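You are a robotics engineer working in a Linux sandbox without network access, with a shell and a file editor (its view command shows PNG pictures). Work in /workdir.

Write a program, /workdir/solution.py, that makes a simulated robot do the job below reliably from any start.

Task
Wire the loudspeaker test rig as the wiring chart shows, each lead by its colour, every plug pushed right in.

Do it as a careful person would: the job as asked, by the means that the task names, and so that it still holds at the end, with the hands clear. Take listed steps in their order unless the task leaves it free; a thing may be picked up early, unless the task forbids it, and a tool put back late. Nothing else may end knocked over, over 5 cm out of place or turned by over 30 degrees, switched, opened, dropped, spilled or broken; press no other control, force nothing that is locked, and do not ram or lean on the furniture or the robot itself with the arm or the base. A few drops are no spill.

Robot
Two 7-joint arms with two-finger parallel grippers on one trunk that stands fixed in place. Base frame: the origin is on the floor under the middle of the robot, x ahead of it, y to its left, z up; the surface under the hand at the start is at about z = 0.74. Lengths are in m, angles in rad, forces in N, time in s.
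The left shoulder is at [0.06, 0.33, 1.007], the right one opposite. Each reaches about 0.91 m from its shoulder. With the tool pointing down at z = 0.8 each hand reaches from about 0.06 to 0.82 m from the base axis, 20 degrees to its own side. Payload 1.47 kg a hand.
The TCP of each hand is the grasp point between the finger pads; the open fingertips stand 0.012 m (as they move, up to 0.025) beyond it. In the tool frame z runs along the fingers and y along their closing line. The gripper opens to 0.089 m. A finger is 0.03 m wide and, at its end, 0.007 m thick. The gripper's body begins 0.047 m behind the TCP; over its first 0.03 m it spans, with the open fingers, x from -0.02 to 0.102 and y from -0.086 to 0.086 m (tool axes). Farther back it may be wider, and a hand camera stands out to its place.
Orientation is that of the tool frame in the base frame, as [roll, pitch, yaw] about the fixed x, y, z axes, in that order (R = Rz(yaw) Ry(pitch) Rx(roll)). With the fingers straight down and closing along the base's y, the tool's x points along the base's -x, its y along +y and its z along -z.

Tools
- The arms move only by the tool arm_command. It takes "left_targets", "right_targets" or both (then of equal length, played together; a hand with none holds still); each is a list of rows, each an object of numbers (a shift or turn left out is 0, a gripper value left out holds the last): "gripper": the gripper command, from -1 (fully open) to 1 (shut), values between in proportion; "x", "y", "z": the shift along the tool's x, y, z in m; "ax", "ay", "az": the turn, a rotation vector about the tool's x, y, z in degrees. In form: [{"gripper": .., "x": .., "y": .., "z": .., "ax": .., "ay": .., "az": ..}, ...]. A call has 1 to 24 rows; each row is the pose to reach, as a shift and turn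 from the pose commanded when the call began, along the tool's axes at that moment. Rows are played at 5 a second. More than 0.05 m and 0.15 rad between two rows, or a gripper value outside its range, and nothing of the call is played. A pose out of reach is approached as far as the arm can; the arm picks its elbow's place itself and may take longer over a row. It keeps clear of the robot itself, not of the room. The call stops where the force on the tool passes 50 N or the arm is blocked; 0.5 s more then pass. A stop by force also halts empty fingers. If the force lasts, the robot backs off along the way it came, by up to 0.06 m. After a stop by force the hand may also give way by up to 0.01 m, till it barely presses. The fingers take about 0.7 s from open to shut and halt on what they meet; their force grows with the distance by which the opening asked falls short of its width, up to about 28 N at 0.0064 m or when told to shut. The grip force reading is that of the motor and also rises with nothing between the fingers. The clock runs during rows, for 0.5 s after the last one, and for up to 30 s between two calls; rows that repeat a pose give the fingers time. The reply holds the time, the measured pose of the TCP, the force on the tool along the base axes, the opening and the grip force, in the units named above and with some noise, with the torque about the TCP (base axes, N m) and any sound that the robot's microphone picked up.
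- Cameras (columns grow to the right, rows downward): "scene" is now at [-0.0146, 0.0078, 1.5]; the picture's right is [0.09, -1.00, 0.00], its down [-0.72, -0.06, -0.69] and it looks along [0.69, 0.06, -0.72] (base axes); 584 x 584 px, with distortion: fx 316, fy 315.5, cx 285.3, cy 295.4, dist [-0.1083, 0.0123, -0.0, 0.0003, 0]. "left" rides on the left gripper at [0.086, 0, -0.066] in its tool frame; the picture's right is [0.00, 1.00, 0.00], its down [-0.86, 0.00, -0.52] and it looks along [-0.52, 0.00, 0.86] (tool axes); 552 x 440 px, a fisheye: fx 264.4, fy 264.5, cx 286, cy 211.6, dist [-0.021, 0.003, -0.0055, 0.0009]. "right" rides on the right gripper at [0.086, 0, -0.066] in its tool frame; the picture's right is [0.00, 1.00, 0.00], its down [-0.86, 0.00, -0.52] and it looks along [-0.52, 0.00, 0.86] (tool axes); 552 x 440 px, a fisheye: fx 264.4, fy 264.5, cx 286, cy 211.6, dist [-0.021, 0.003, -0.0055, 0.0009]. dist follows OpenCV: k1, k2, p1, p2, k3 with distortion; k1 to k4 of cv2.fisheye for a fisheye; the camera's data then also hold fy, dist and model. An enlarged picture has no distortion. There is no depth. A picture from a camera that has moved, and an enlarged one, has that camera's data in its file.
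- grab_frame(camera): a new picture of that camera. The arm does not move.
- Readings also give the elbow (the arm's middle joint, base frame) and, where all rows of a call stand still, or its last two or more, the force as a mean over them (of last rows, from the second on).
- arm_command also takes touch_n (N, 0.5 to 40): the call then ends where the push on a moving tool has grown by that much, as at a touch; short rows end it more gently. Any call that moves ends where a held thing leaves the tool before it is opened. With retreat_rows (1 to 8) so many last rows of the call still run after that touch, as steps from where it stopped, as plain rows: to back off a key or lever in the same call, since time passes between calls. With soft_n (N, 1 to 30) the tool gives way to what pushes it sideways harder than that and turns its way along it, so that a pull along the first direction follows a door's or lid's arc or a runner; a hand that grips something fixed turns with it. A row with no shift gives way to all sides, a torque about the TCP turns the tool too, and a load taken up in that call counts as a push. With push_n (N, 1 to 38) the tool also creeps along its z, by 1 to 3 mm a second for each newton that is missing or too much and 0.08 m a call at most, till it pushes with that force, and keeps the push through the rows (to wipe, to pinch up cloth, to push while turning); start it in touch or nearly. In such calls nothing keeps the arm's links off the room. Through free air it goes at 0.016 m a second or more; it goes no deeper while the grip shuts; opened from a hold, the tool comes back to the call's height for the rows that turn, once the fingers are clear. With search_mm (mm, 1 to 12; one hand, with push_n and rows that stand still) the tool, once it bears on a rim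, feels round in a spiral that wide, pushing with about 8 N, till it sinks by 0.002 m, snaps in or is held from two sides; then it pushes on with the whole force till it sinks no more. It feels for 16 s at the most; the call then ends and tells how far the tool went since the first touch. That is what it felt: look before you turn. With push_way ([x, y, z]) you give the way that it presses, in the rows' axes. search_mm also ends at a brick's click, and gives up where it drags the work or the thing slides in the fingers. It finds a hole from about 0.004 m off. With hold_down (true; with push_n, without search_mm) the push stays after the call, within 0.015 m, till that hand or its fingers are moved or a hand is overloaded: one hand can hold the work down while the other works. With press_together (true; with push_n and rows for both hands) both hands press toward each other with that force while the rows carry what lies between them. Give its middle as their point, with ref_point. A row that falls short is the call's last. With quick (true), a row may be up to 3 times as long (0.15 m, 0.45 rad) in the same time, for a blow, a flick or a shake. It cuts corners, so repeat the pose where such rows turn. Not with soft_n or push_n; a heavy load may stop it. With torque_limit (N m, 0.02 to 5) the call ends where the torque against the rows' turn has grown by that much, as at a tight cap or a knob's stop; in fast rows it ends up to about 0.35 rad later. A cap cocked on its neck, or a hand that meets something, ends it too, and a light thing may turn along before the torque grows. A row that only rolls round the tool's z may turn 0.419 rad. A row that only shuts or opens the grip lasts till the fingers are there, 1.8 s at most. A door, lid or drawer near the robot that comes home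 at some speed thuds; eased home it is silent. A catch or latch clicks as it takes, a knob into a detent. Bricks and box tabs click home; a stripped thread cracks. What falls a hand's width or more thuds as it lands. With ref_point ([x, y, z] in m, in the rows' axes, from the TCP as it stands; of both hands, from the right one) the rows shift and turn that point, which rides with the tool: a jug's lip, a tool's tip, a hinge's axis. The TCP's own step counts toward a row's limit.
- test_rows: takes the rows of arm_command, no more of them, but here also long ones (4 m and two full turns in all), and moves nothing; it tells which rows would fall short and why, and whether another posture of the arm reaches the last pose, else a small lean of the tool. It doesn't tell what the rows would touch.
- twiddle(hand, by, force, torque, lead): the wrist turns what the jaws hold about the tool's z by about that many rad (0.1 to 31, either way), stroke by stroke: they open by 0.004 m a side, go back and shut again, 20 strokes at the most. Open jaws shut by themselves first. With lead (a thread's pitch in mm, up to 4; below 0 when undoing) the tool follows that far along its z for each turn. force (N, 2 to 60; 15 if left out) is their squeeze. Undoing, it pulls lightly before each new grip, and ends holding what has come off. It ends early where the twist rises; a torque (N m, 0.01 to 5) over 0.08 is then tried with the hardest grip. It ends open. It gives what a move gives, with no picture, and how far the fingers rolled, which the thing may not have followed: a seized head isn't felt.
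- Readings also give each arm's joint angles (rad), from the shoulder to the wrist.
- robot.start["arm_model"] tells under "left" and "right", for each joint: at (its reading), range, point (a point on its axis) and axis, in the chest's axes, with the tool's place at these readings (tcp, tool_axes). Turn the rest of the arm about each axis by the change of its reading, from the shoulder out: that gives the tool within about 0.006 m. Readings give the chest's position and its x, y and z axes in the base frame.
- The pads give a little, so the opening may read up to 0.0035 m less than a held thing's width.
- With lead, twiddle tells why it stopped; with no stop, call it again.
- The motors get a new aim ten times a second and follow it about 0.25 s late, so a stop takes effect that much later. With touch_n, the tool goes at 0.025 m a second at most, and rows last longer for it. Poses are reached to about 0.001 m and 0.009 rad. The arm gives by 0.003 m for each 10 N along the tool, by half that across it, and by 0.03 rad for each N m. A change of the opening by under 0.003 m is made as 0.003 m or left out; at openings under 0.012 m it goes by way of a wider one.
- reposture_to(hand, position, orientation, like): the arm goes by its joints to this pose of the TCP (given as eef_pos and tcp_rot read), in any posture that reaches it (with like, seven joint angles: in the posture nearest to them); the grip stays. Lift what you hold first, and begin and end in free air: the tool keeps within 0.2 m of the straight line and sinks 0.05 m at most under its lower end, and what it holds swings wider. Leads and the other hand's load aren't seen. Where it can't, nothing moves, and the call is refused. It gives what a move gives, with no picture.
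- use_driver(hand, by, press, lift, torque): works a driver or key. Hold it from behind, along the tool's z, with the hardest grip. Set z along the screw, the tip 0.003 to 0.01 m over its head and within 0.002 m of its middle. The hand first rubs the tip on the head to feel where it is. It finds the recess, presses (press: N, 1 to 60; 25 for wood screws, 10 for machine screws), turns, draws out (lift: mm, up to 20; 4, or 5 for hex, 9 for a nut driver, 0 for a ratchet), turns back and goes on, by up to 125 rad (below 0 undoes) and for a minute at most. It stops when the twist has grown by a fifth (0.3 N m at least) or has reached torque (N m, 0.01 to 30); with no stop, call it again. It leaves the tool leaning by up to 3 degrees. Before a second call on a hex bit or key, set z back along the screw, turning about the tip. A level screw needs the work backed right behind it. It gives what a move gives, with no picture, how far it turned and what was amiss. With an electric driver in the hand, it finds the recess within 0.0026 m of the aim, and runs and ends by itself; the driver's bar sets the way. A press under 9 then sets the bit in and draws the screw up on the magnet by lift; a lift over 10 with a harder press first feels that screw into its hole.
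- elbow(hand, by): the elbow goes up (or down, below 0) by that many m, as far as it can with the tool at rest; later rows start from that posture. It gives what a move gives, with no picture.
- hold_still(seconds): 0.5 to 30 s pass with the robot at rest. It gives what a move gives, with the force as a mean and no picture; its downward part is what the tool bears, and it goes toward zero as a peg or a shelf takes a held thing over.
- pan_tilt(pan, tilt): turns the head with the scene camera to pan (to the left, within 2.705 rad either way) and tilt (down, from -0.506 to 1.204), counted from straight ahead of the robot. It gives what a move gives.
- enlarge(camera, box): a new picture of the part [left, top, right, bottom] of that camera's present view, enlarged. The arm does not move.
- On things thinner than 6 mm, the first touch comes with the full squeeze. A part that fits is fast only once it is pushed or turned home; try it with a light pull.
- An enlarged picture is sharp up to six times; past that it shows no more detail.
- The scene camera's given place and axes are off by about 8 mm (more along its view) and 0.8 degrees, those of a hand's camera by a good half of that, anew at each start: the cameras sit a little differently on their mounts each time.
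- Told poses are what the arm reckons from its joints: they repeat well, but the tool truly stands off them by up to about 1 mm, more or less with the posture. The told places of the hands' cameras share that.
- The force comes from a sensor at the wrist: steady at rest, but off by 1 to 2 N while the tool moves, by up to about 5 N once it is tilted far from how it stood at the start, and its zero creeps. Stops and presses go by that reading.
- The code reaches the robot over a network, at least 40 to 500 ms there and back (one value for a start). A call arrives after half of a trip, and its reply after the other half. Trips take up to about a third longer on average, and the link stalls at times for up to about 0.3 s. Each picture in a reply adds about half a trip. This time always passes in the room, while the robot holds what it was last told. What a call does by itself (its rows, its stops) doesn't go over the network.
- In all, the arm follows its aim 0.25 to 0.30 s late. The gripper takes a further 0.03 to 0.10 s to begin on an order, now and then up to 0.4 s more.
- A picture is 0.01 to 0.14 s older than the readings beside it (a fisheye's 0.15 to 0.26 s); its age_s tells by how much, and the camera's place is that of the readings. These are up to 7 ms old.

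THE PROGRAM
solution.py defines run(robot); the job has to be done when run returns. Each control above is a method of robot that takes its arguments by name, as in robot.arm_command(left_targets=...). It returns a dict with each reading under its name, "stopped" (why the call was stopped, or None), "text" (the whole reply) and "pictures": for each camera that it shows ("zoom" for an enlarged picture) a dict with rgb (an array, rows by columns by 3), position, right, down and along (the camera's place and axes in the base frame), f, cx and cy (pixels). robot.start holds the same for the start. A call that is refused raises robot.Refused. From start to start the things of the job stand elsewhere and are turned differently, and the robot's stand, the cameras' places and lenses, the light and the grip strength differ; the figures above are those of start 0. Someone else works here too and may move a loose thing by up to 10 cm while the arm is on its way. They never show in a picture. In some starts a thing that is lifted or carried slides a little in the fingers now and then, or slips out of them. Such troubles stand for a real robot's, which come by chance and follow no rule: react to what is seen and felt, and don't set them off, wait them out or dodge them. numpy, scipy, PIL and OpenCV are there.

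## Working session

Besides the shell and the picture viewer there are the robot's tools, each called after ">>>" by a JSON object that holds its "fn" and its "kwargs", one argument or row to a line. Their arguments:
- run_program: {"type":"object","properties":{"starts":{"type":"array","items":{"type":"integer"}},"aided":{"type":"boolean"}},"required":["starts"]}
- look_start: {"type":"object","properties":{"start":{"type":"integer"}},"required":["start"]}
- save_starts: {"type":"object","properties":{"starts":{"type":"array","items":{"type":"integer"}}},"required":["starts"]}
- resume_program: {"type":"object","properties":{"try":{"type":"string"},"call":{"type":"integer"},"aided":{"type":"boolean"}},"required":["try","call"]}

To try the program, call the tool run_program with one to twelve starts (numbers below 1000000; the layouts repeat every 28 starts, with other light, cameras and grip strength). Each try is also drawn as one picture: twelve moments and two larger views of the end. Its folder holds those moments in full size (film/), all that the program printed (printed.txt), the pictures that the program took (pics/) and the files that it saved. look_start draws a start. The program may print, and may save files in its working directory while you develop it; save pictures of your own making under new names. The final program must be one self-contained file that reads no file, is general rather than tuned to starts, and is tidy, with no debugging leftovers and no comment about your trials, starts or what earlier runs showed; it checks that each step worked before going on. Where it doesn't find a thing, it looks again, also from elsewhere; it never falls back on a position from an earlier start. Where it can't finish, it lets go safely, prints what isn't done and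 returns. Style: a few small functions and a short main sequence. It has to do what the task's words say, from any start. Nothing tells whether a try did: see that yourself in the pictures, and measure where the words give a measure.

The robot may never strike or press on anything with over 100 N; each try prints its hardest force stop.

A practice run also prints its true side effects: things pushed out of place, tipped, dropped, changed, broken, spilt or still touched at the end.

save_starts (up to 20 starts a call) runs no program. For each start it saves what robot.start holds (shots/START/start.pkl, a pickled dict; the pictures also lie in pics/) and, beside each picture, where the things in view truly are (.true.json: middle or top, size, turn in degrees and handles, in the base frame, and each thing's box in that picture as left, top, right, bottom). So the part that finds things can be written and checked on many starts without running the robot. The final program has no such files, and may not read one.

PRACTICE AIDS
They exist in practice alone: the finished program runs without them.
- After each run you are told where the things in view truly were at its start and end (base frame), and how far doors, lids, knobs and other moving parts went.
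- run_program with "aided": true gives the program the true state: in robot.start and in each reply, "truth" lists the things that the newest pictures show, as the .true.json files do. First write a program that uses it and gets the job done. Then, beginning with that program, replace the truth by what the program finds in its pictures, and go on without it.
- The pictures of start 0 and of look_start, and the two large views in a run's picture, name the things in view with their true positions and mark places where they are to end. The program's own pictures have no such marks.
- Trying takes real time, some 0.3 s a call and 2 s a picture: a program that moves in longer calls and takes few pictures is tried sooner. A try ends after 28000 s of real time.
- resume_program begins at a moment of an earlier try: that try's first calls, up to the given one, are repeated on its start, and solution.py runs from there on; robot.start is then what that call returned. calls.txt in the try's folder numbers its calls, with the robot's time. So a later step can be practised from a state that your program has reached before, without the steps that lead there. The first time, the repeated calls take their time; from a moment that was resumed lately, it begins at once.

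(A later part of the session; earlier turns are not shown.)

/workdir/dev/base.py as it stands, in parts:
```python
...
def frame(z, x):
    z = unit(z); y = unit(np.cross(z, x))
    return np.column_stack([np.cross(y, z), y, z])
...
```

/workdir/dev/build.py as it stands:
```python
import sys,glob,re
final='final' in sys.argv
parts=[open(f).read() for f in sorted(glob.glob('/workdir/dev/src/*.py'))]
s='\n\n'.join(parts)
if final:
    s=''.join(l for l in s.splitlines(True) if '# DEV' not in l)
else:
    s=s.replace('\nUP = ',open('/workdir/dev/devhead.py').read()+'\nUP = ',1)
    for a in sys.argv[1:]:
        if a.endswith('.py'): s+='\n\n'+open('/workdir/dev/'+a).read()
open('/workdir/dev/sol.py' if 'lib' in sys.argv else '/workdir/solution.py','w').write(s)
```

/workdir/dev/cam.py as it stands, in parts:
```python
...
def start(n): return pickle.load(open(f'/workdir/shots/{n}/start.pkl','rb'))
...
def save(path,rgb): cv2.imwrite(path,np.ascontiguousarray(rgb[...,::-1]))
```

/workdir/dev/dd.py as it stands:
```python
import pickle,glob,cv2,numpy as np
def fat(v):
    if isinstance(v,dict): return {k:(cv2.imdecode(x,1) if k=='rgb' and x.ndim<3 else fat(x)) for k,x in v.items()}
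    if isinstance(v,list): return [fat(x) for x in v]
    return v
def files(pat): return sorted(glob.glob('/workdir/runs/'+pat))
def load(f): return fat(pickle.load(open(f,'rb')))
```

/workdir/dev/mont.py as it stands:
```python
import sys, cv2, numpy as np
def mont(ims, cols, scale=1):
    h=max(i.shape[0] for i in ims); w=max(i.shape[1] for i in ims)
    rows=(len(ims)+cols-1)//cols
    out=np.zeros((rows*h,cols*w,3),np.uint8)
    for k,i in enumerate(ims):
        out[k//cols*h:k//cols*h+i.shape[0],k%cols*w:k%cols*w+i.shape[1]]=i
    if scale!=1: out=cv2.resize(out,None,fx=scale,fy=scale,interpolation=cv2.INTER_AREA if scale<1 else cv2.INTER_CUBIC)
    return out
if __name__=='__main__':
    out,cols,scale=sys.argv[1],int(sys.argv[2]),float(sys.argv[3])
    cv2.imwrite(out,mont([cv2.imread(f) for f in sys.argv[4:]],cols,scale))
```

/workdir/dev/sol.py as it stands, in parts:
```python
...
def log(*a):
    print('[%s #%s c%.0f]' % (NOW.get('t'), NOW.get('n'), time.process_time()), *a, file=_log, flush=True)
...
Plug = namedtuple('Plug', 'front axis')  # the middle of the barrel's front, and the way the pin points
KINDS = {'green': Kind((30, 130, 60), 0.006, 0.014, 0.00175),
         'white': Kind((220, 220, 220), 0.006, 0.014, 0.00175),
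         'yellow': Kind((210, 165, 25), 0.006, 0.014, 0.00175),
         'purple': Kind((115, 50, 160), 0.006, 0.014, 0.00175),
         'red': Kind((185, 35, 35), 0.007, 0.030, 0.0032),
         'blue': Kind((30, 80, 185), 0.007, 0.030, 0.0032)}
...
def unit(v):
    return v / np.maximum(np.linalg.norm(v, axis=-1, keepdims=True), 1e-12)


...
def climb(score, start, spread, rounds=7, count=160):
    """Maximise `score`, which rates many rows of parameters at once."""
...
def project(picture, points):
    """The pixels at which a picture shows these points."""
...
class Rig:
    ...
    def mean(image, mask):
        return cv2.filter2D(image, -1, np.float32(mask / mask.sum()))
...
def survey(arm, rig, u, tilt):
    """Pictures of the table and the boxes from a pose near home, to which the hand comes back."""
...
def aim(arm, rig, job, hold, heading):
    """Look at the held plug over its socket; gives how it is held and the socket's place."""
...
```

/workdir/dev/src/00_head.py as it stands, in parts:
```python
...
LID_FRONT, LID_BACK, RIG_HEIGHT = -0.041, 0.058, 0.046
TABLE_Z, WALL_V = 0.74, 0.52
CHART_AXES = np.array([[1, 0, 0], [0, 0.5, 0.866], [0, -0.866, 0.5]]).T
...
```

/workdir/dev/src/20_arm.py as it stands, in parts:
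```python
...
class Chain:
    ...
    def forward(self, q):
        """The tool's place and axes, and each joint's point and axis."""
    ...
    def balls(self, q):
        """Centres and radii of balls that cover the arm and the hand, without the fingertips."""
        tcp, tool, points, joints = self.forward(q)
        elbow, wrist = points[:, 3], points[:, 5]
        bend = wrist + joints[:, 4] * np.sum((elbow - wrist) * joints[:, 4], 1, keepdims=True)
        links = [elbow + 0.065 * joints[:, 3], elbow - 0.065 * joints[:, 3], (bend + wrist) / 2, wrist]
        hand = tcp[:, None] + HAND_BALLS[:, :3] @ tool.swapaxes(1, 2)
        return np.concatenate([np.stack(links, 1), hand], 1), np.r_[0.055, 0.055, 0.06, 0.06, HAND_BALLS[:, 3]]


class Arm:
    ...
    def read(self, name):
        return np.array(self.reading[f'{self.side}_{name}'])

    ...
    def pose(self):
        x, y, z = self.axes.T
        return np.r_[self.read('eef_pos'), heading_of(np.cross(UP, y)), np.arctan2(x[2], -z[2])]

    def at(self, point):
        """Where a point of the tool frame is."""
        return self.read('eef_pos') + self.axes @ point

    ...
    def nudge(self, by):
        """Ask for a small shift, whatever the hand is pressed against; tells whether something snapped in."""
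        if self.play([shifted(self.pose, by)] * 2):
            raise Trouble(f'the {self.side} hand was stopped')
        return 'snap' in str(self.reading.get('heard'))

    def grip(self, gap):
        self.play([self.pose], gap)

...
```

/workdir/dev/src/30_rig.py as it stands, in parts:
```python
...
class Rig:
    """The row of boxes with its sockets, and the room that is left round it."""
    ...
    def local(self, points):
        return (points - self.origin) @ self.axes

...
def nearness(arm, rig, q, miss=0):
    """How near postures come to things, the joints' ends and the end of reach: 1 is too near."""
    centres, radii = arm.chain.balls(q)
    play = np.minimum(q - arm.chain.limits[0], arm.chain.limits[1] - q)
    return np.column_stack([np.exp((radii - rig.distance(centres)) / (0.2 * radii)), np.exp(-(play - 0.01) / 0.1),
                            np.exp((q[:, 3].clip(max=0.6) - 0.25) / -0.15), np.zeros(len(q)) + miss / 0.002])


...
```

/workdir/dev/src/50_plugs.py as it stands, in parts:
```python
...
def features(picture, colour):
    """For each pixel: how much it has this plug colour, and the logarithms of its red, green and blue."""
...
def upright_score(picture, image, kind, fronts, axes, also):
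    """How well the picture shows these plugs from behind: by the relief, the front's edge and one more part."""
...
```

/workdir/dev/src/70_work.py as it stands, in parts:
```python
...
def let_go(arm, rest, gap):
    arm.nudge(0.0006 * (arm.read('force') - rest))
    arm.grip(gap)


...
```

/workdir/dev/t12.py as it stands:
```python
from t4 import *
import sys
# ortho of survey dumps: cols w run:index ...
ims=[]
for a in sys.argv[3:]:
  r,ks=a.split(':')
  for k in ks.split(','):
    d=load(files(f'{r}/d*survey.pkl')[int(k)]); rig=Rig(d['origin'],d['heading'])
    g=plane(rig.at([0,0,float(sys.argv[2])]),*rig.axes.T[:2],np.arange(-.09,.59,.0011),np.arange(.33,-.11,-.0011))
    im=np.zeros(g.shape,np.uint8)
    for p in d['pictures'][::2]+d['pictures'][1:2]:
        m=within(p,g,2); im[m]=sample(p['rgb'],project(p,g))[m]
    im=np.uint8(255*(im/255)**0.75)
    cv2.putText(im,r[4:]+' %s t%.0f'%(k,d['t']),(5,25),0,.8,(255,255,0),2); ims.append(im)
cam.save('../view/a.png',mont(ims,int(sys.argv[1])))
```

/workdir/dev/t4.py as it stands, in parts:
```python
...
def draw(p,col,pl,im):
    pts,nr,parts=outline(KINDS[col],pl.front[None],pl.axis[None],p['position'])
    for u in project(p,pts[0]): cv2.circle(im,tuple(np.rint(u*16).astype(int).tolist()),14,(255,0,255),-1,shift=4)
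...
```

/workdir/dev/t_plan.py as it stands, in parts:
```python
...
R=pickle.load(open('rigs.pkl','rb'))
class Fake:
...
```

```bash
cd /workdir/runs; awk '/>> white/{c++} c==1' 018_start20/log.txt | cut -c1-200 | head -42; echo; grep -A22 'move.*' 018_start13/log.txt | tail -22 | cut -c1-220; sed -n 1,14p 018_start5/log.txt | cut -c1-220
```

```text
[58.8 #27 c24] >> white [ 13. 123.] socket 0 tow [-40.  80.  80.] trail [245. 124.]
[71.7 #28 c24]    move left 14 off [-0.7 -0.5  0.3] q [-0.56 -0.41  0.98  2.53  0.46  1.13  0.08] elbow [0.01 0.24 1.29] unforeseen 0.02 near 0.1
[73.3 #30 c24]    move left 3 off [-0.  -0.  -0.1] q [-0.64 -0.39  0.92  2.65  0.43  1.01 -0.06] elbow [0.02 0.25 1.29] unforeseen 0.01 near 0.1
[73.3 #31 c26]   located 0.69 [ 13.6151 123.5576   7.2052] head -178 dip 3 moved [ 0.6154  0.5573 -0.7948]
[73.3 #31 c26]   plan 0.88 2 of 16  {23: 0.3}
[76.2 #32 c26]    move left 2 off [ 0.3  0.1 -0.1] q [-0.62 -0.43  0.91  2.67  0.46  0.99 -0.05] elbow [0.01 0.24 1.29] unforeseen 0.01 near 0.1
[76.2 #32 c26]   way heading -30 bend -0.5
[77.5 #33 c26]    move left 3 off [-0.1  0.2  0.2] q [-0.77 -0.13  1.07  2.7   0.27  0.74  0.1 ] elbow [0.08 0.29 1.3 ] unforeseen 0.02 near 0.1
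[79.6 #34 c26]   down True high 0.0 lowest 0.8 [ 0.3 -0.1  0.3]
[80.7 #35 c26]    move left 2 off [-0.1  0.2  0. ] q [-0.8  -0.04  1.09  2.71  0.17  0.67  0.18] elbow [0.1  0.31 1.3 ] unforeseen 0.02 near 0.1
[82.2 #36 c26]   gripped 0.0119 27.9 [-0.1  0.2 -0.1]
[86.7 #37 c26]    move left 19 off [ 0.7 -0.2 -0.2] q [-0.1  -0.81  0.23  2.85  0.3   1.09 -1.54] elbow [-0.12  0.3   1.25] unforeseen 0.02 near 0.1
[91.3 #38 c26]    move left 19 off [-0.   0.6  0.7] q [ 0.06  0.36 -0.18  2.37  0.92  1.65 -2.85] elbow [0.21 0.33 1.26] unforeseen 0.01 near 0.1
[92.7 #39 c26]    move left 3 off [-0.5 -0.4 -0.5] q [ 0.1   0.35 -0.14  2.44  1.    1.58 -2.86] elbow [0.21 0.32 1.27] unforeseen 0.01 near 0.2
[92.7 #40 c26]   aim 0.73 [-19.1  -0.1  27.9] lean 12.4 moved [-1.4 -0.1  0.2] ring 0.97 [ 0.3 -0.5] 0.0119
[94.5 #41 c26]    move left 3 off [ 0.2  0.3 -0.1] q [ 0.09  0.4  -0.13  2.41  0.99  1.58 -2.89] elbow [0.22 0.32 1.26] unforeseen 0.0 near 0.2
[95.7 #42 c26]    sight -4 [ 0.3 -0.6 -0. ] [0.  0.1 0.1]
[96.8 #43 c26]    sight -2 [-0.2 -0.6  1. ] [0.1 0.1 0.1]
[97.9 #44 c26]    sight 0 [ 0.1  0.2 -0.8] [0.  0.  0.2]
[99.0 #45 c26]    sight 2 [-0.4  0.8 -0.1] [ 0.1 -0.2  0.3]
[100.2 #46 c26]    sight 4 [0.2 0.5 0.7] [ 0.   0.8 -0.5]
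[101.5 #47 c26]    sight 6 [0.4 0.7 0.3] [-0.4  3.   2.4]
[102.6 #48 c26]    press 3.4 [-0.8  1.2  3.4] False
[103.7 #49 c26]    press 1.9 [ 0.2 -0.3  7.3] False
[104.8 #50 c26]    press -0.3 [ 0.8  0.4 11.1] False
[104.8 #50 c26]   enter touch 6.2 depth 12.3 False [ 0.8  0.4 11.1]
[108.6 #53 c26]    move left 3 off [-1.   0.  -0.8] q [ 0.09  0.36 -0.12  2.44  1.01  1.56 -2.88] elbow [0.21 0.32 1.26] unforeseen 0.01 near 0.2
[110.1 #54 c26]    relief 3 0.0077 [ 0.4 -0.5  0.1]
[111.3 #55 c26]    press 9.3 [-0.9  1.4  9.9] False
[112.4 #56 c26]    press 7.4 [-0.6  0.7 19.7] True
[113.5 #57 c26]    press 6.9 [-0.6  1.8 28.3] True
[114.7 #58 c26]    press 5.7 [ 0.6  0.2 35.3] True
[114.7 #58 c26]   shoulder True 0.0077 -1.3 [ 0.6  0.2 35.3]
[118.7 #61 c26]    move left 4 off [-0.  -0.4  0.4] q [ 0.02  0.42 -0.16  2.34  0.91  1.64 -2.87] elbow [0.23 0.34 1.25] unforeseen 0.01 near 0.2
[118.7 #62 c26]   standing white 4.2 0.46
[118.7 #62 c26]   truth [4.0]
[122.7 #63 c26]    move left 14 off [ 0.5 -1.1 -0.2] q [ 0.14  0.2   0.04  1.66 -0.01  1.29 -1.39] elbow [0.17 0.31 1.28] unforeseen 0.0 near 0.1
[122.7 #63 c26]   plan 0.1 0 of 1  {}
[124.2 #67 c27]   found green 0.88 [513. 136.] 11
[124.2 #67 c27]   found green 0.82 [105.  66.] -169
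[124.2 #67 c27]   found white 0.93 [225. 114.] 11
[124.2 #67 c28]   found yellow 0.97 [435. 207.] 0

[835.9 #464 c87]   found purple 0.67 [433. 236.] -11
[835.9 #464 c87]   found blue 0.88 [420. 281.] 79
[835.9 #464 c88]   covered [] jobs [(np.float64(19.8), 'b', 420, 10), (np.float64(27.8), 'p', 21, 4), (np.float64(28.0), 'p', 21, 4), (np.float64(28.0), 'p', 21, 4), (np.float64(31.3), 'p', 433, 6), (np.float64(31.5), 'p
[835.9 #464 c89]   plan 20.24 8 of 64  {}
[835.9 #464 c89] >> blue [420. 281.] socket 10 tow [0. 0. 0.] trail 
[842.7 #465 c89]    move left 7 off [1.8 0.1 0.7] q [ 0.33  0.51 -0.22  1.66 -0.15  0.97 -1.55] elbow [0.24 0.28 1.24] unforeseen 0.02 near 0.1
[845.1 #467 c89]    move left 3 off [-0.4 -0.   0.6] q [ 0.29  0.75 -0.19  1.36 -0.12  1.03 -1.56] elbow [0.29 0.27 1.19] unforeseen 0.01 near 0.1
[845.1 #468 c89]   located 0.67 [417.6799 275.1553   7.8618] head 83 dip 10 moved [-2.0384 -5.5805 -0.1382]
[845.1 #468 c90]   plan 0.41 8 of 16  {}
[848.4 #469 c90]    move left 3 off [0.  0.4 0.8] q [ 0.18  0.76 -0.12  1.31  0.03  1.08 -1.61] elbow [0.3  0.29 1.18] unforeseen 0.01 near 0.1
[848.4 #469 c90]   way heading 15 bend -0.5
[850.0 #470 c90]    move left 3 off [ 0.1 -0.2 -1.5] q [ 0.18  0.83 -0.11  1.35  0.03  0.96 -1.6 ] elbow [0.31 0.29 1.17] unforeseen 0.01 near 0.1
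[852.5 #471 c90]   down True high 2.9 lowest 7.9 [-0.4  0.   1.1]
[855.6 #473 c90]    move left 2 off [-0.5  0.3  0.4] q [ 0.18  0.83 -0.1   1.36  0.03  0.95 -1.6 ] elbow [0.31 0.29 1.16] unforeseen 0.01 near 0.1
[859.0 #475 c90]   down True high 2.8 lowest 7.9 [-0.4  0.1  1.2]
[861.5 #477 c90]    move left 2 off [-0.4  0.2 -0.4] q [ 0.17  0.84 -0.1   1.34  0.03  0.96 -1.6 ] elbow [0.31 0.29 1.16] unforeseen 0.01 near 0.1
[865.0 #479 c90]   down False high 1.7 lowest 7.9 [-0.2  0.7  3.2]
[867.7 #481 c90]    move left 2 off [-0.2  0.4 -0.3] q [ 0.17  0.84 -0.1   1.36  0.02  0.94 -1.6 ] elbow [0.31 0.29 1.16] unforeseen 0.01 near 0.1
[869.5 #482 c90] NOTE something lies in the way of the fingers 0.0212
[872.1 #483 c90]    move left 8 off [0.6 0.6 0.2] q [ 0.16  0.76 -0.09  1.3   0.01  1.08 -1.6 ] elbow [0.3  0.3  1.18] unforeseen 0.01 near 0.1
[874.1 #484 c90]    move left 5 off [-0.2 -0.1 -0.7] q [ 0.16  0.82 -0.09  1.34  0.    0.99 -1.6 ] elbow [0.31 0.29 1.17] unforeseen 0.01 near 0.1
[878.1 #486 c90] TROUBLE something lies in the way of the fingers
[None #0 c5]   plan 0.1 0 of 7  {}
[8.5 #1 c5]    move right 14 off [ 0.  -0.7 -0.5] q [ 0.26 -0.42 -0.65  1.89 -0.25  1.59 -2.25] elbow [-0.01 -0.38  1.29] unforeseen 0.01 near 0.1
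[8.5 #1 c6]   plan 2.57 0 of 3  {0: 1.9, 23: 0.6}
[10.1 #2 c6]    move left 3 off [ 0.1 -0.3  0.4] q [ 0.44 -0.29 -0.31  2.01 -0.09  1.41 -2.99] elbow [0.03 0.36 1.3 ] unforeseen 0.0 near 1.8
[10.1 #2 c6]   plan 0.65 0 of 1  {0: 0.5}
[13.8 #3 c6]    move left 14 off [ 0.2  0.2 -0.7] q [ 0.54  0.24 -0.1   1.6   0.02  1.3  -1.1 ] elbow [0.17 0.27 1.28] unforeseen 0.01 near 0.1
[13.8 #6 c6] row 0.8158429899731776 [ 0.004  0.006  0.012 -0.006]
[13.8 #6 c7] adjust [5, 7, 5] [-0.1 -1.7  3.1 -0.4  9.8  4.2] [ 0.2956 -0.0272  0.7875  0.0013] [0.0689 0.1728 0.2405]
[13.8 #6 c7]   plan 0.1 0 of 45  {}
[18.8 #7 c7]    move left 2 off [0.  0.5 0.8] q [ 0.53  0.24 -0.1   1.59  0.03  1.3  -1.15] elbow [0.17 0.27 1.28] unforeseen 0.01 near 0.1
[21.9 #8 c7]    move left 11 off [-1.2 -0.4  0.4] q [ 0.66  0.18  0.16  2.09 -0.04  0.88 -1.92] elbow [0.14 0.26 1.29] unforeseen 0.02 near 0.1
[21.9 #9 c9] adjust [5, 7, 5, 4] [-0.7 -6.1  0.8  1.  10.4  3.1] [ 0.2964 -0.0328  0.7873  0.0026] [0.0563 0.1702 0.2384]
[26.9 #10 c9]    move left 11 off [ 0.5  0.9 -0.1] q [ 0.5   0.26 -0.06  1.57  0.02  1.31 -1.13] elbow [0.17 0.27 1.28] unforeseen 0.02 near 0.1
[26.9 #10 c9]   plan 0.12 0 of 45  {}
```

```bash
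cd /workdir/dev; python3 build.py lib; python3 - <<'E'
from t4 import *
for k,f in enumerate(files('018_start9/d*survey.pkl')): print(k,round(load(f)['t']),end='; ')
E
python3 t12.py 2 0.006 018_start9:6,7,8,9; ls ../runs/018_start9 | head -5; ls ../runs/018_start9/film
```

```text
0 58; 1 122; 2 184; 3 244; 4 304; 5 365; 6 407; 7 475; 8 480; 9 499; 10 504; 11 570; 12 575; 13 580; 14 644; 15 648; 16 654; 17 712; 18 766; 19 769; 20 772; 21 777; 22 782; 23 799; 24 799; 25 805; 26 810; 27 827; 28 831; 29 836; 30 853; 31 857; 32 862; calls.txt
d001_calib.pkl
d002_chart.pkl
d003_survey.pkl
d004_locate.pkl
00_0s.png
01_36s.png
02_71s.png
03_108s.png
04_154s.png
05_219s.png
06_274s.png
07_393s.png
08_545s.png
09_711s.png
10_790s.png
11_893s.png
```

View /workdir/view/a.png

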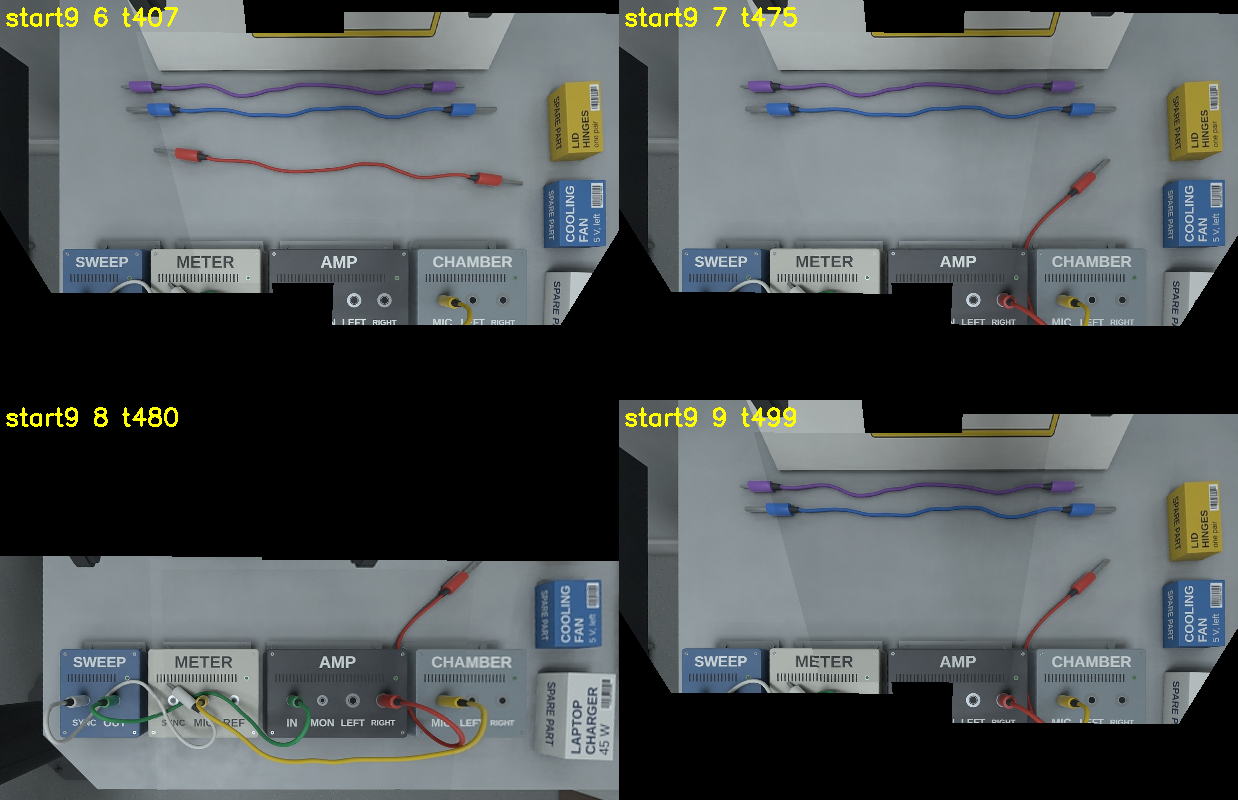

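```bash
cd /workdir/dev; python3 - <<'E'
from t4 import *
ims=[]
d=load(files('018_start9/d*survey.pkl')[8]); rig=Rig(d['origin'],d['heading'])
p=d['pictures'][0]; u=project(p,rig.at([0.11,0,0.02])); print(p['rgb'].shape,u)
ims.append(cv2.resize(cv2.getRectSubPix(p['rgb'],(240,240),tuple(u)),(480,480),interpolation=cv2.INTER_CUBIC))
for f in files('018_start9/d*seat.pkl'):
    d=load(f)
    if 395<d['t']<405: ims.append(cv2.resize(d['pictures'][0]['rgb'],(480,480))); print([ (t['name'],(rig.local(np.array(t['centre']))*1000).round()) for t in d['truth'] if 'white' in t['name']])
for f in files('018_start9/d*aim.pkl'):
    d=load(f)
    if 370<d['t']<405: ims.append(cv2.resize(d['pictures'][0]['rgb'],(480,480)))
cam.save('../view/a.png',mont([np.uint8(255*(im/255)**0.75) for im in ims],3))
E
awk '/>> white/{c++} c==2' ../runs/018_start9/log.txt | cut -c1-200 | head -32
```

```text
(552, 552, 3) [155.4077 282.3118]
[('white lead', array([ 60., -14.,  29.])), ('white plug', array([-0., -1., 12.])), ('white plug', array([112.,   3.,  10.]))]
[364.8 #243 c60] >> white [227. 112.] socket 2 tow [0. 0. 0.] trail 
[372.8 #244 c60]    move left 12 off [-0.5 -0.2  0.5] q [ 0.28  0.04 -0.16  2.36 -0.12  0.53 -2.74] elbow [0.12 0.32 1.3 ] unforeseen 0.02 near 0.1
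[374.2 #246 c60]    move left 3 off [0.  0.1 0.3] q [ 0.34  0.18 -0.11  2.29 -0.16  0.48 -2.58] elbow [0.16 0.3  1.29] unforeseen 0.01 near 0.1
[374.2 #247 c61]   located 0.62 [224.4028 111.9039   7.8134] head 10 dip 2 moved [-2.3282  0.173  -0.1866]
[374.2 #247 c61]   plan 0.38 4 of 16  {}
[376.7 #248 c61]    move left 2 off [ 0.4 -0.8  0.4] q [ 0.33  0.18 -0.1   2.28 -0.13  0.5  -2.63] elbow [0.16 0.3  1.29] unforeseen 0.01 near 0.1
[376.7 #248 c61]   way heading -15 bend -0.5
[378.0 #249 c61]    move left 3 off [-0.4  1.1 -0.5] q [ 0.38  0.32 -0.15  2.3  -0.09  0.36 -2.65] elbow [0.19 0.29 1.27] unforeseen 0.05 near 0.1
[379.7 #250 c61]   down False high -0.1 lowest 4.1 [ 0.3 -0.1 -0.3]
[381.1 #251 c61]   gripped 0.0116 28.7 [ 0.2  0.2 -0.2]
[386.0 #252 c61]    move left 21 off [-0.1 -0.8  0. ] q [-0.07  0.52 -0.1   2.1   1.13  1.61 -2.69] elbow [0.25 0.35 1.23] unforeseen 0.01 near 0.1
[387.3 #253 c61]    move left 3 off [-0.3  0.  -0.5] q [-0.03  0.52 -0.06  2.13  1.18  1.55 -2.7 ] elbow [0.25 0.34 1.23] unforeseen 0.01 near 0.1
[387.3 #254 c62]   aim 0.6 [-19.4   0.7  25.3] lean 6.3 moved [-1.4  0.7 -1.3] ring 0.59 [0.1 0.5] 0.0116
[389.0 #255 c62]    move left 3 off [ 0.5 -0.1  0.1] q [-0.08  0.66 -0.04  2.07  1.2   1.64 -2.76] elbow [0.28 0.35 1.21] unforeseen 0.0 near 0.1
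[390.1 #256 c62]    sight -4 [-0.5  0.6  0. ] [-0.4 -0.2  0.4]
[391.1 #257 c62]    sight -2 [ 0.  -0.7  0.6] [-0.2  0.   0.2]
[392.2 #258 c62]    sight 0 [0.4 0.4 1.5] [-0.6  0.4  2.9]
[393.3 #259 c62]    press 11.7 [0.6 0.3 9.4] False
[394.3 #260 c62]    ! arm_command {'stopped': 'stopped in row 2 (left hand): the held thing left the tool; the commanded pose is now the ', 'stopped in row 2 (left hand)': 'the held thing left the too
[394.3 #260 c62] NOTE the left hand was stopped 0.0
[396.4 #262 c62]    move left 3 off [-0.2  0.   0.1] q [-0.03  0.52 -0.05  2.15  1.19  1.54 -2.71] elbow [0.25 0.34 1.24] unforeseen 0.01 near 0.1
[397.9 #263 c62]    relief 3 0.0 [-0.2 -0.3 -0.2]
[397.9 #263 c62]   shoulder False 0.0 9.8 [-0.2 -0.3 -0.2]
[401.9 #266 c62]    move left 4 off [-0.1  0.1 -0.4] q [-0.1   0.58 -0.09  2.06  1.1   1.62 -2.7 ] elbow [0.26 0.36 1.22] unforeseen 0.01 near 0.1
[401.9 #267 c62]   standing white -1.6 0.33
[401.9 #267 c62]   truth [-2.0]
[405.4 #268 c62]    move left 13 off [-0.5  0.   0.1] q [ 0.24  0.26 -0.08  1.58  0.03  1.3  -1.42] elbow [0.18 0.3  1.28] unforeseen 0.02 near 0.1
[405.4 #268 c62] TROUBLE the white plug does not stand in its socket
[405.4 #268 c62]   plan 0.1 0 of 1  {}
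[406.9 #272 c62]   found white 0.57 [ 42. 332.] -67
[406.9 #272 c63]   found purple 0.92 [ 21. 267.] 180
[406.9 #272 c63]   found purple 0.91 [433. 267.] 0
```

View /workdir/view/a.png

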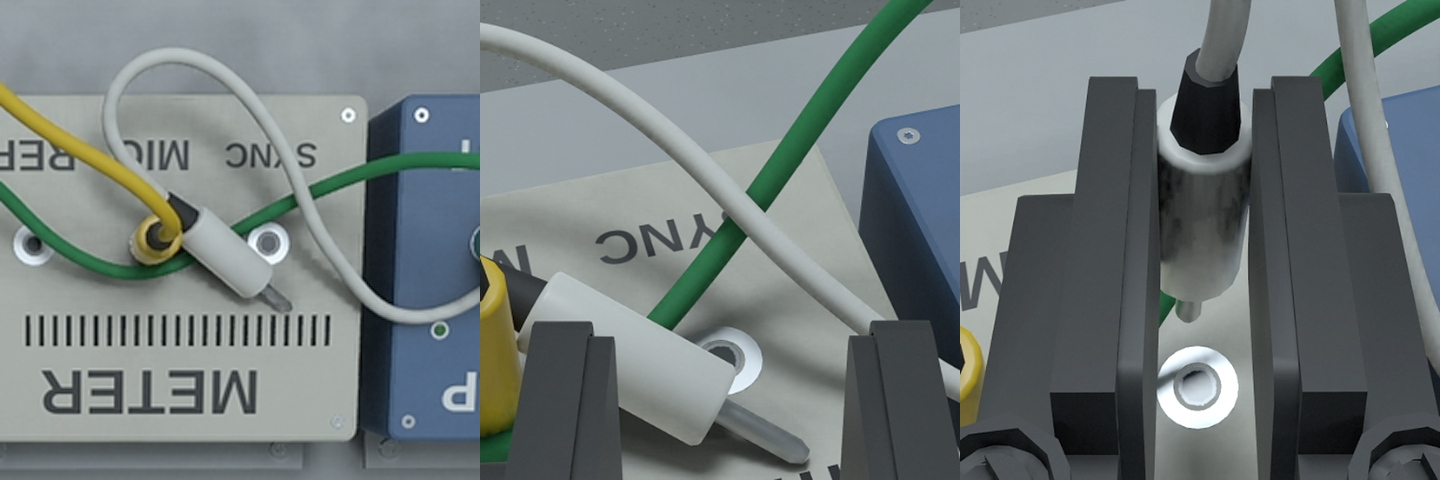

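```bash
cd /workdir/runs; python3 - <<'E'
import re,glob,numpy as np
L=[];A=[];Z=[]
for f in sorted(glob.glob('01[78]*/log.txt')):
    for l in open(f):
        m=re.search(r'located (\S+) \[(.*?)\] head (\S+) dip (\S+) moved \[(.*?)\]',l)
        if m:
            v=np.array(m[5].split(),float); p=np.array(m[2].split(),float); Z.append((f[:11],float(m[1]),p[2].round(1),int(m[4])))
            if np.linalg.norm(v)>6: print(f[:12],l[:130].strip())
        m=re.search(r'aim (\S+) \[(.*?)\] lean (\S+) moved \[(.*?)\]',l)
        if m:
            v=np.array(m[4].split(),float); A.append(np.r_[v,float(m[3]),float(m[1])])
            if np.linalg.norm(v)>2.2: print(f[:12],l[:130].strip())
A=np.array(A); print(len(A),A.mean(0),A.std(0),np.percentile(A[:,4],[0,2,10,50]))
z=np.array([(a[2],a[3]) for a in Z if a[1]>.4]); print(np.percentile(z[np.abs(z[:,1])<=3,0],[0,5,25,50,75,95,100])); print([tuple(x) for x in z[np.abs(z[:,1])>3].tolist()])
E
grep -h 'down ' 018*/log.txt | awk '{print $5, ($9>2)?"lowest>2":"low"}' | sort | uniq -c
```

```text
017_start10/ [124.9 #74 c25]   aim 0.7 [-19.6   0.3  29.1] lean 16.5 moved [-1.8  0.3  1.3] ring 0.94 [-0.2 -0.3] 0.012
017_start10/ [259.8 #172 c39]   aim 0.79 [-23.6  -0.   27.1] lean 10.5 moved [-4.7 -0.   0.5] ring 0.56 [0.1 0.1] 0.0141
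017_start10/ [468.3 #335 c52]   aim 0.83 [-16.6   0.4  26. ] lean 11.1 moved [ 2.5  0.4 -1. ] ring 0.75 [0.  0.1] 0.0141
017_start15/ [275.8 #165 c39]   aim 0.79 [-23.1   0.9  25.6] lean 9.9 moved [-4.6  0.9  0.2] ring 0.5 None 0.0139
017_start15/ [381.5 #241 c46]   aim 0.77 [-15.2   0.5  26.8] lean 13.1 moved [ 2.9  0.5 -0.5] ring 0.4 None 0.0113
017_start3/l [596.4 #449 c57]   aim 0.76 [-20.4  -0.6  27.6] lean 12.4 moved [-2.2 -0.6  0.3] ring 0.35 None 0.0119
017_start5/l [149.9 #73 c26]   aim 0.74 [-23.1   0.4  27.4] lean 10.0 moved [-4.5  0.4  0.3] ring 0.97 [0.1 0.4] 0.0119
017_start5/l [323.2 #174 c39]   aim 0.78 [-21.  -0.  27.] lean 11.4 moved [-3.2 -0.   0.4] ring 0.55 [-0.1  0.2] 0.0139
017_start8/l [468.7 #280 c50]   aim 0.72 [-20.2  -0.1  29.2] lean 16.3 moved [-2.  -0.1  1.3] ring 0.87 [0.  0.3] 0.0119
018_start12/ [321.6 #207 c55]   aim 0.84 [-15.3  -1.1  25.5] lean 11.4 moved [ 2.6 -1.1 -1. ] ring 0.87 [0.2 0.1] 0.014
018_start12/ [502.9 #346 c72]   aim 0.83 [-15.3  -1.3  25.2] lean 10.9 moved [ 3.4 -1.3 -1.2] ring 0.9 [-0.1  0.2] 0.014
018_start23/ [415.4 #222 c55]   aim 0.74 [-21.1  -0.8  28. ] lean 10.8 moved [-3.5 -0.8  0.3] ring 0.9 [ 0.  -0.1] 0.012
018_start5/l [228.6 #109 c43]   aim 0.64 [-21.8   0.4  28.6] lean 13.8 moved [-3.4  0.4  1. ] ring 0.91 [0.1 0.5] 0.0119
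018_start9/l [147.4 #82 c34]   aim 0.64 [-23.6   0.1  29.9] lean 16.0 moved [-5.9  0.1  2.1] ring 0.93 [-0.   0.1] 0.0119
018_start9/l [491.3 #331 c75]   located 0.19 [181.5073 -49.0408  51.213 ] head -112 dip -26 moved [ 2.2841 -7.4006 -2.787 ]
018_start9/l [731.7 #513 c102]   aim 0.76 [-20.1   0.1  28.6] lean 12.0 moved [-2.3  0.1  0.2] ring 0.97 [-0.   0.1] 0.0116
018_start9/l [791.2 #566 c111]   located 0.23 [-82.0556  -4.5673  50.5036] head -168 dip 23 moved [ 0.5871 13.2106 -3.4964]
018_start9/l [819.8 #588 c119]   located 0.23 [-82.4922  -4.3946  49.87  ] head -169 dip 23 moved [ 0.1506 13.3834 -4.13  ]
018_start9/l [845.8 #607 c125]   located 0.23 [-83.6492  -5.7962  48.6197] head -167 dip 22 moved [-1.0067 11.982  -5.3803]
018_start9/l [873.3 #627 c131]   located 0.22 [-81.8588  -4.5923  50.6039] head -167 dip 21 moved [ 0.7839 13.1856 -3.3961]
178 [-0.32696629 -0.01966292 -0.10280899 12.27696629  0.76016854] [1.30420789 0.56945262 0.36832902 0.98703836 0.04742202] [0.6    0.6608 0.7    0.77  ]
[3.6   4.6   5.5   6.1   6.7   7.685 8.3  ]
[(4.6, 4.0), (6.3, 7.0), (7.0, 10.0), (7.3, 7.0), (5.1, 14.0), (5.7, 5.0), (5.8, 8.0), (6.4, 7.0), (6.5, 13.0), (6.8, 8.0), (7.9, 10.0), (5.0, 5.0), (6.8, 8.0), (5.7, 19.0), (6.6, 7.0), (6.5, 15.0), (6.4, 4.0), (5.9, 8.0), (5.6, 7.0), (10.2, -4.0), (5.7, 8.0)]
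     14 False lowest>2
    109 True low
      4 True lowest>2
```

```bash
cd /workdir/dev; python3 - <<'E'
import re
def sub(f,a,b):
    s=open(f).read(); assert s.count(a)==1,(f,a,s.count(a)); open(f,'w').write(s.replace(a,b))
import shutil; shutil.copytree('src','old/v18',dirs_exist_ok=True)
# let go
sub('src/70_work.py','''    arm.nudge(0.0006 * (arm.read('force') - rest))
    arm.grip(gap)''','''    """Ease off the push, then open the fingers."""
    for _ in range(4):
        if np.linalg.norm(arm.read('force') - rest) > 6:
            arm.nudge(0.00042 * (arm.read('force') - rest))
    log('   eased', (arm.read('force') - rest).round(1))  # DEV
    arm.grip(gap)''')
# reach margin, wall, bend
sub('src/30_rig.py','''np.exp((q[:, 3].clip(max=0.6) - 0.25) / -0.15)''','''np.exp((0.48 - q[:, 3]) / 0.15)''')
sub('src/00_head.py','TABLE_Z, WALL_V = 0.74, 0.52','TABLE_Z, WALL_V = 0.74, 0.50')
sub('src/20_arm.py','''(bend + wrist) / 2, wrist]''','''bend, (bend + wrist) / 2, wrist]''')
sub('src/20_arm.py','''np.r_[0.055, 0.055, 0.06, 0.06,''','''np.r_[0.055, 0.055, 0.055, 0.06, 0.06,''')
E
sed -i 's/\[:, 4:\]/[:, 5:]/' src/60_choose.py; grep -n '5:\]' src/60_choose.py
python3 build.py lib; python3 - <<'E'
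from t_plan import *
for n in range(28): print(n,R[n][0].round(3),end='; ')
f=Fake(0); c=f.ch['right']
print(c.limits, c.points.round(3))
for q4 in np.arange(0,0.9,.1):
    q=np.array([[0,0,0,q4,0,1.2,0]]); P=c.forward(q)[2][0]; print(round(q4,1),np.linalg.norm(P[5]-P[1]).round(4),end='; ')
E
python3 t15.py 010_start0 -v; python3 t12.py 1 -0.04 018_start5:0
```

```text
118:    near = nearness(arm, rig, q, miss)[:, 5:].max(1).clip(0, 3)
137:    usable = np.flatnonzero(nearness(arm, rig, *arm.chain.reach(ways.towed))[:, 5:].max(1) < 1)
0 [ 0.365 -0.046  0.786]; 1 [ 0.291 -0.039  0.786]; 2 [0.29  0.025 0.786]; 3 [0.3   0.02  0.786]; 4 [0.29  0.02  0.786]; 5 [ 0.296 -0.039  0.786]; 6 [0.295 0.015 0.786]; 7 [ 0.29  -0.03   0.786]; 8 [ 0.297 -0.033  0.786]; 9 [0.34  0.105 0.786]; 10 [0.3   0.07  0.786]; 11 [0.345 0.12  0.786]; 12 [ 0.295 -0.03   0.786]; 13 [0.29  0.015 0.786]; 14 [0.295 0.02  0.786]; 15 [0.295 0.115 0.786]; 16 [0.29  0.02  0.786]; 17 [0.29  0.115 0.786]; 18 [ 0.261 -0.161  0.786]; 19 [0.345 0.075 0.786]; 20 [0.299 0.119 0.786]; 21 [ 0.295 -0.035  0.786]; 22 [ 0.3   -0.04   0.786]; 23 [0.295 0.075 0.786]; 24 [ 0.3   -0.035  0.786]; 25 [0.29  0.025 0.786]; 26 [0.295 0.025 0.786]; 27 [0.345 0.065 0.786]; [[-3.0543 -2.0246 -3.0543 -0.0524 -3.0543 -1.6581 -3.0543]
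 [ 3.0543  2.0595  3.0543  3.1591  3.0543  3.1067  3.0543]] [[ 0.06  -0.33   1.007]
 [ 0.06  -0.33   1.007]
 [ 0.086 -0.481  1.257]
 [ 0.134 -0.462  1.263]
 [ 0.446 -0.301  1.241]
 [ 0.446 -0.301  1.241]
 [ 0.509 -0.259  1.144]]
0.0 0.636; 0.1 0.6416; 0.2 0.6456; 0.3 0.648; 0.4 0.6488; 0.5 0.648; 0.6 0.6456; 0.7 0.6416; 0.8 0.636; == 010_start0
  covered [] jobs [(np.float64(24.1), 'g', 471, 5), (np.float64(24.2), 'g', 471, 5), (np.float64(24.2), 'g', 471, 5), (np.float64(24.3), 'g', 61, 1), (np.float64(24.4), 'g', 61, 1), (np.float64(24.4), 'g', 61, 1), (np.float64(25.0), 'w', 45, 0), (np.float64(25.0), 'w', 45, 0), (np.float64(25.0), 'w', 45, 0), (np.float64(26.1), 'r', 43, 8)]
   green [ 61. 111.] s 1 tow [ -0. 140. 140.] trail [279. 123.] cost 25.2 7s
  covered [] jobs [(np.float64(25.0), 'w', 45, 0), (np.float64(25.0), 'w', 45, 0), (np.float64(25.0), 'w', 45, 0), (np.float64(26.1), 'r', 43, 8), (np.float64(26.2), 'r', 457, 11), (np.float64(26.2), 'r', 43, 8), (np.float64(26.3), 'r', 43, 8), (np.float64(26.4), 'r', 457, 11), (np.float64(26.4), 'w', 455, 2), (np.float64(26.5), 'w', 455, 2)]
   white [ 45. 149.] s 0 tow [-80.  80.   0.] trail [243. 128.] cost 25.3 4s
  covered [] jobs [(np.float64(25.9), 'r', 457, 11), (np.float64(26.0), 'r', 457, 11), (np.float64(26.0), 'r', 457, 11), (np.float64(26.1), 'r', 43, 8), (np.float64(26.2), 'r', 43, 8), (np.float64(26.3), 'r', 43, 8), (np.float64(26.5), 'y', 433, 9), (np.float64(26.5), 'y', 433, 9), (np.float64(26.6), 'y', 433, 9), (np.float64(26.9), 'y', 21, 3)]
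   yellow [ 21. 207.] s 3 tow [-80.  80.  80.] trail [296. 218.] cost 27.7 4s
  covered [] jobs [(np.float64(25.9), 'r', 457, 11), (np.float64(26.0), 'r', 457, 11), (np.float64(26.0), 'r', 457, 11), (np.float64(26.1), 'r', 43, 8), (np.float64(26.2), 'r', 43, 8), (np.float64(26.3), 'r', 43, 8), (np.float64(28.2), 'b', 97, 7), (np.float64(28.3), 'b', 97, 7), (np.float64(28.3), 'b', 97, 7), (np.float64(28.9), 'p', -41, 4)]
   blue [ 97. 245.] s 7 tow [40. -0.  0.] trail [449. 219.] cost 29.5 3s
  covered [] jobs [(np.float64(25.9), 'r', 457, 11), (np.float64(26.0), 'r', 457, 11), (np.float64(26.0), 'r', 457, 11), (np.float64(26.1), 'r', 43, 8), (np.float64(26.2), 'r', 43, 8), (np.float64(26.3), 'r', 43, 8), (np.float64(28.8), 'p', -41, 4), (np.float64(28.9), 'p', -41, 4), (np.float64(29.0), 'p', -41, 4), (np.float64(29.3), 'r', 457, 8)]
no plug was found within reach
```

View /workdir/start0/pics/000_scene.png

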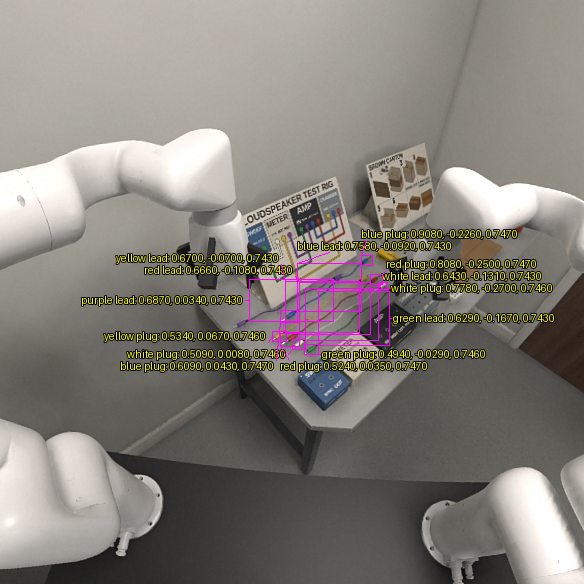

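```bash
cd /workdir/dev; cat > ed.py <<'E'
def sub(f,a,b):
    f='/workdir/dev/src/'+f; s=open(f).read(); assert s.count(a)==1,(f,a,s.count(a)); open(f,'w').write(s.replace(a,b))
def fn(f,name,new):
    """replace a top-level def"""
    import re
    f='/workdir/dev/src/'+f; s=open(f).read()
    m=re.search(r'^(def|class) '+name+r'\b.*?(?=^\n\n(?:def|class) |\Z)',s,re.S|re.M); assert m,name
    open(f,'w').write(s[:m.start()]+new.strip('\n')+'\n'+s[m.end():])
E
python3 - <<'E'
from ed import *
fn('50_plugs.py','fit_held','''
def fit_held(arm, picture, colour, guess):
    """The score and the plug between the fingers, which may have slid along its axis or turned, in the tool frame."""
    image, axes, tcp = features(picture, colour), arm.axes, arm.pose[:3]

    def plugs(x):
        slide, aside, lean, skew = x[:, :1], x[:, 1:2], x[:, 2] + np.arcsin(guess.axis[2]), x[:, 3]
        axis = unit(np.column_stack([-np.cos(lean), skew, np.sin(lean)]))
        pivot = (guess.front + (slide - 0.02) * guess.axis) * [1, 0, 1] + aside * [0, 1, 0]
        return pivot + 0.02 * axis, axis

    def score(x):
        front, axis = plugs(x)
        seen = upright_score(picture, image, KINDS[colour], tcp + front @ axes.T, axis @ axes.T, 'pin')
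        return seen - 0.02 * np.log1p(np.square(x / [0.003, 0.001, 0.06, 0.015])).sum(1)
    grid = np.array(list(product(np.arange(-0.01, 0.01, 0.0004), (-0.0008, 0, 0.0008),
                                 np.arange(-0.25, 0.25, 0.01), (-0.045, 0, 0.045))))
    x, best = climb(score, grid[score(grid).argmax()], [0.0003, 0.0004, 0.008, 0.01], 5)
    front, axis = plugs(x[None])
    return best, Plug(front[0], axis[0])
''')
E
python3 build.py lib; cat > t16.py <<'E'
from t4 import *
import sys
class A: pass
ims=[];S=[]
for f in files(sys.argv[1]):
    d=load(f); p=d['pictures'][0]; t=time.time(); a=A(); a.axes=d['axes']; a.pose=d['tcp']
    s,pl=fit_held(a,p,d['colour'],Plug(**d['hold'])); S.append(s)
    k=KINDS[d['colour']]; dt=(pl.front+k.pin*pl.axis-d['seen']['front']-k.pin*d['seen']['axis'])*1000
    if np.abs(dt).max()>.6 or s<.64 or abs(pl.axis[1])>.025:
        print(f.split('/')[-2][4:],round(d['t']),d['colour'],'%.2f'%s,np.degrees(pl.axis[1:]).round(1),'tip moved',dt.round(1),'%.1fs'%(time.time()-t))
        im=np.uint8(255*(p['rgb']/255)**0.75); draw(p,d['colour'],Plug(d['tcp']+d['axes']@pl.front,d['axes']@pl.axis),im); im=im[20:420,170:380].copy(); cv2.putText(im,f.split('/')[-2][9:]+' %d'%d['t'],(5,25),0,.7,(255,255,0),2); ims.append(im)
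print(np.percentile(S,[0,2,10,50]))
cam.save('../view/a.png',mont(ims[:16],8))
E
python3 t16.py '018*/d*aim.pkl'
```

```text
start11 155 white 0.68 [-0.7 12.7] tip moved [ 0.  -0.6 -0.2] 0.4s
start23 784 white 0.59 [1.2 9.5] tip moved [-0.4  0.9 -1.5] 0.4s
start5 229 white 0.64 [ 0.2 13.6] tip moved [-0.1  0.   0.1] 0.3s
start5 305 green 0.74 [ 1.  12.3] tip moved [ 0.1  0.7 -0.2] 0.3s
start5 597 yellow 0.73 [-1.5 11.9] tip moved [ 0.2 -0.8 -0.2] 0.3s
start9 147 yellow 0.62 [-0.2 15.6] tip moved [-0.4 -0.2  0.3] 0.3s
start9 387 white 0.70 [-2.7 11.2] tip moved [ 2.7 -2.3  1.7] 0.3s
[0.5922 0.6444 0.7155 0.7703]
```

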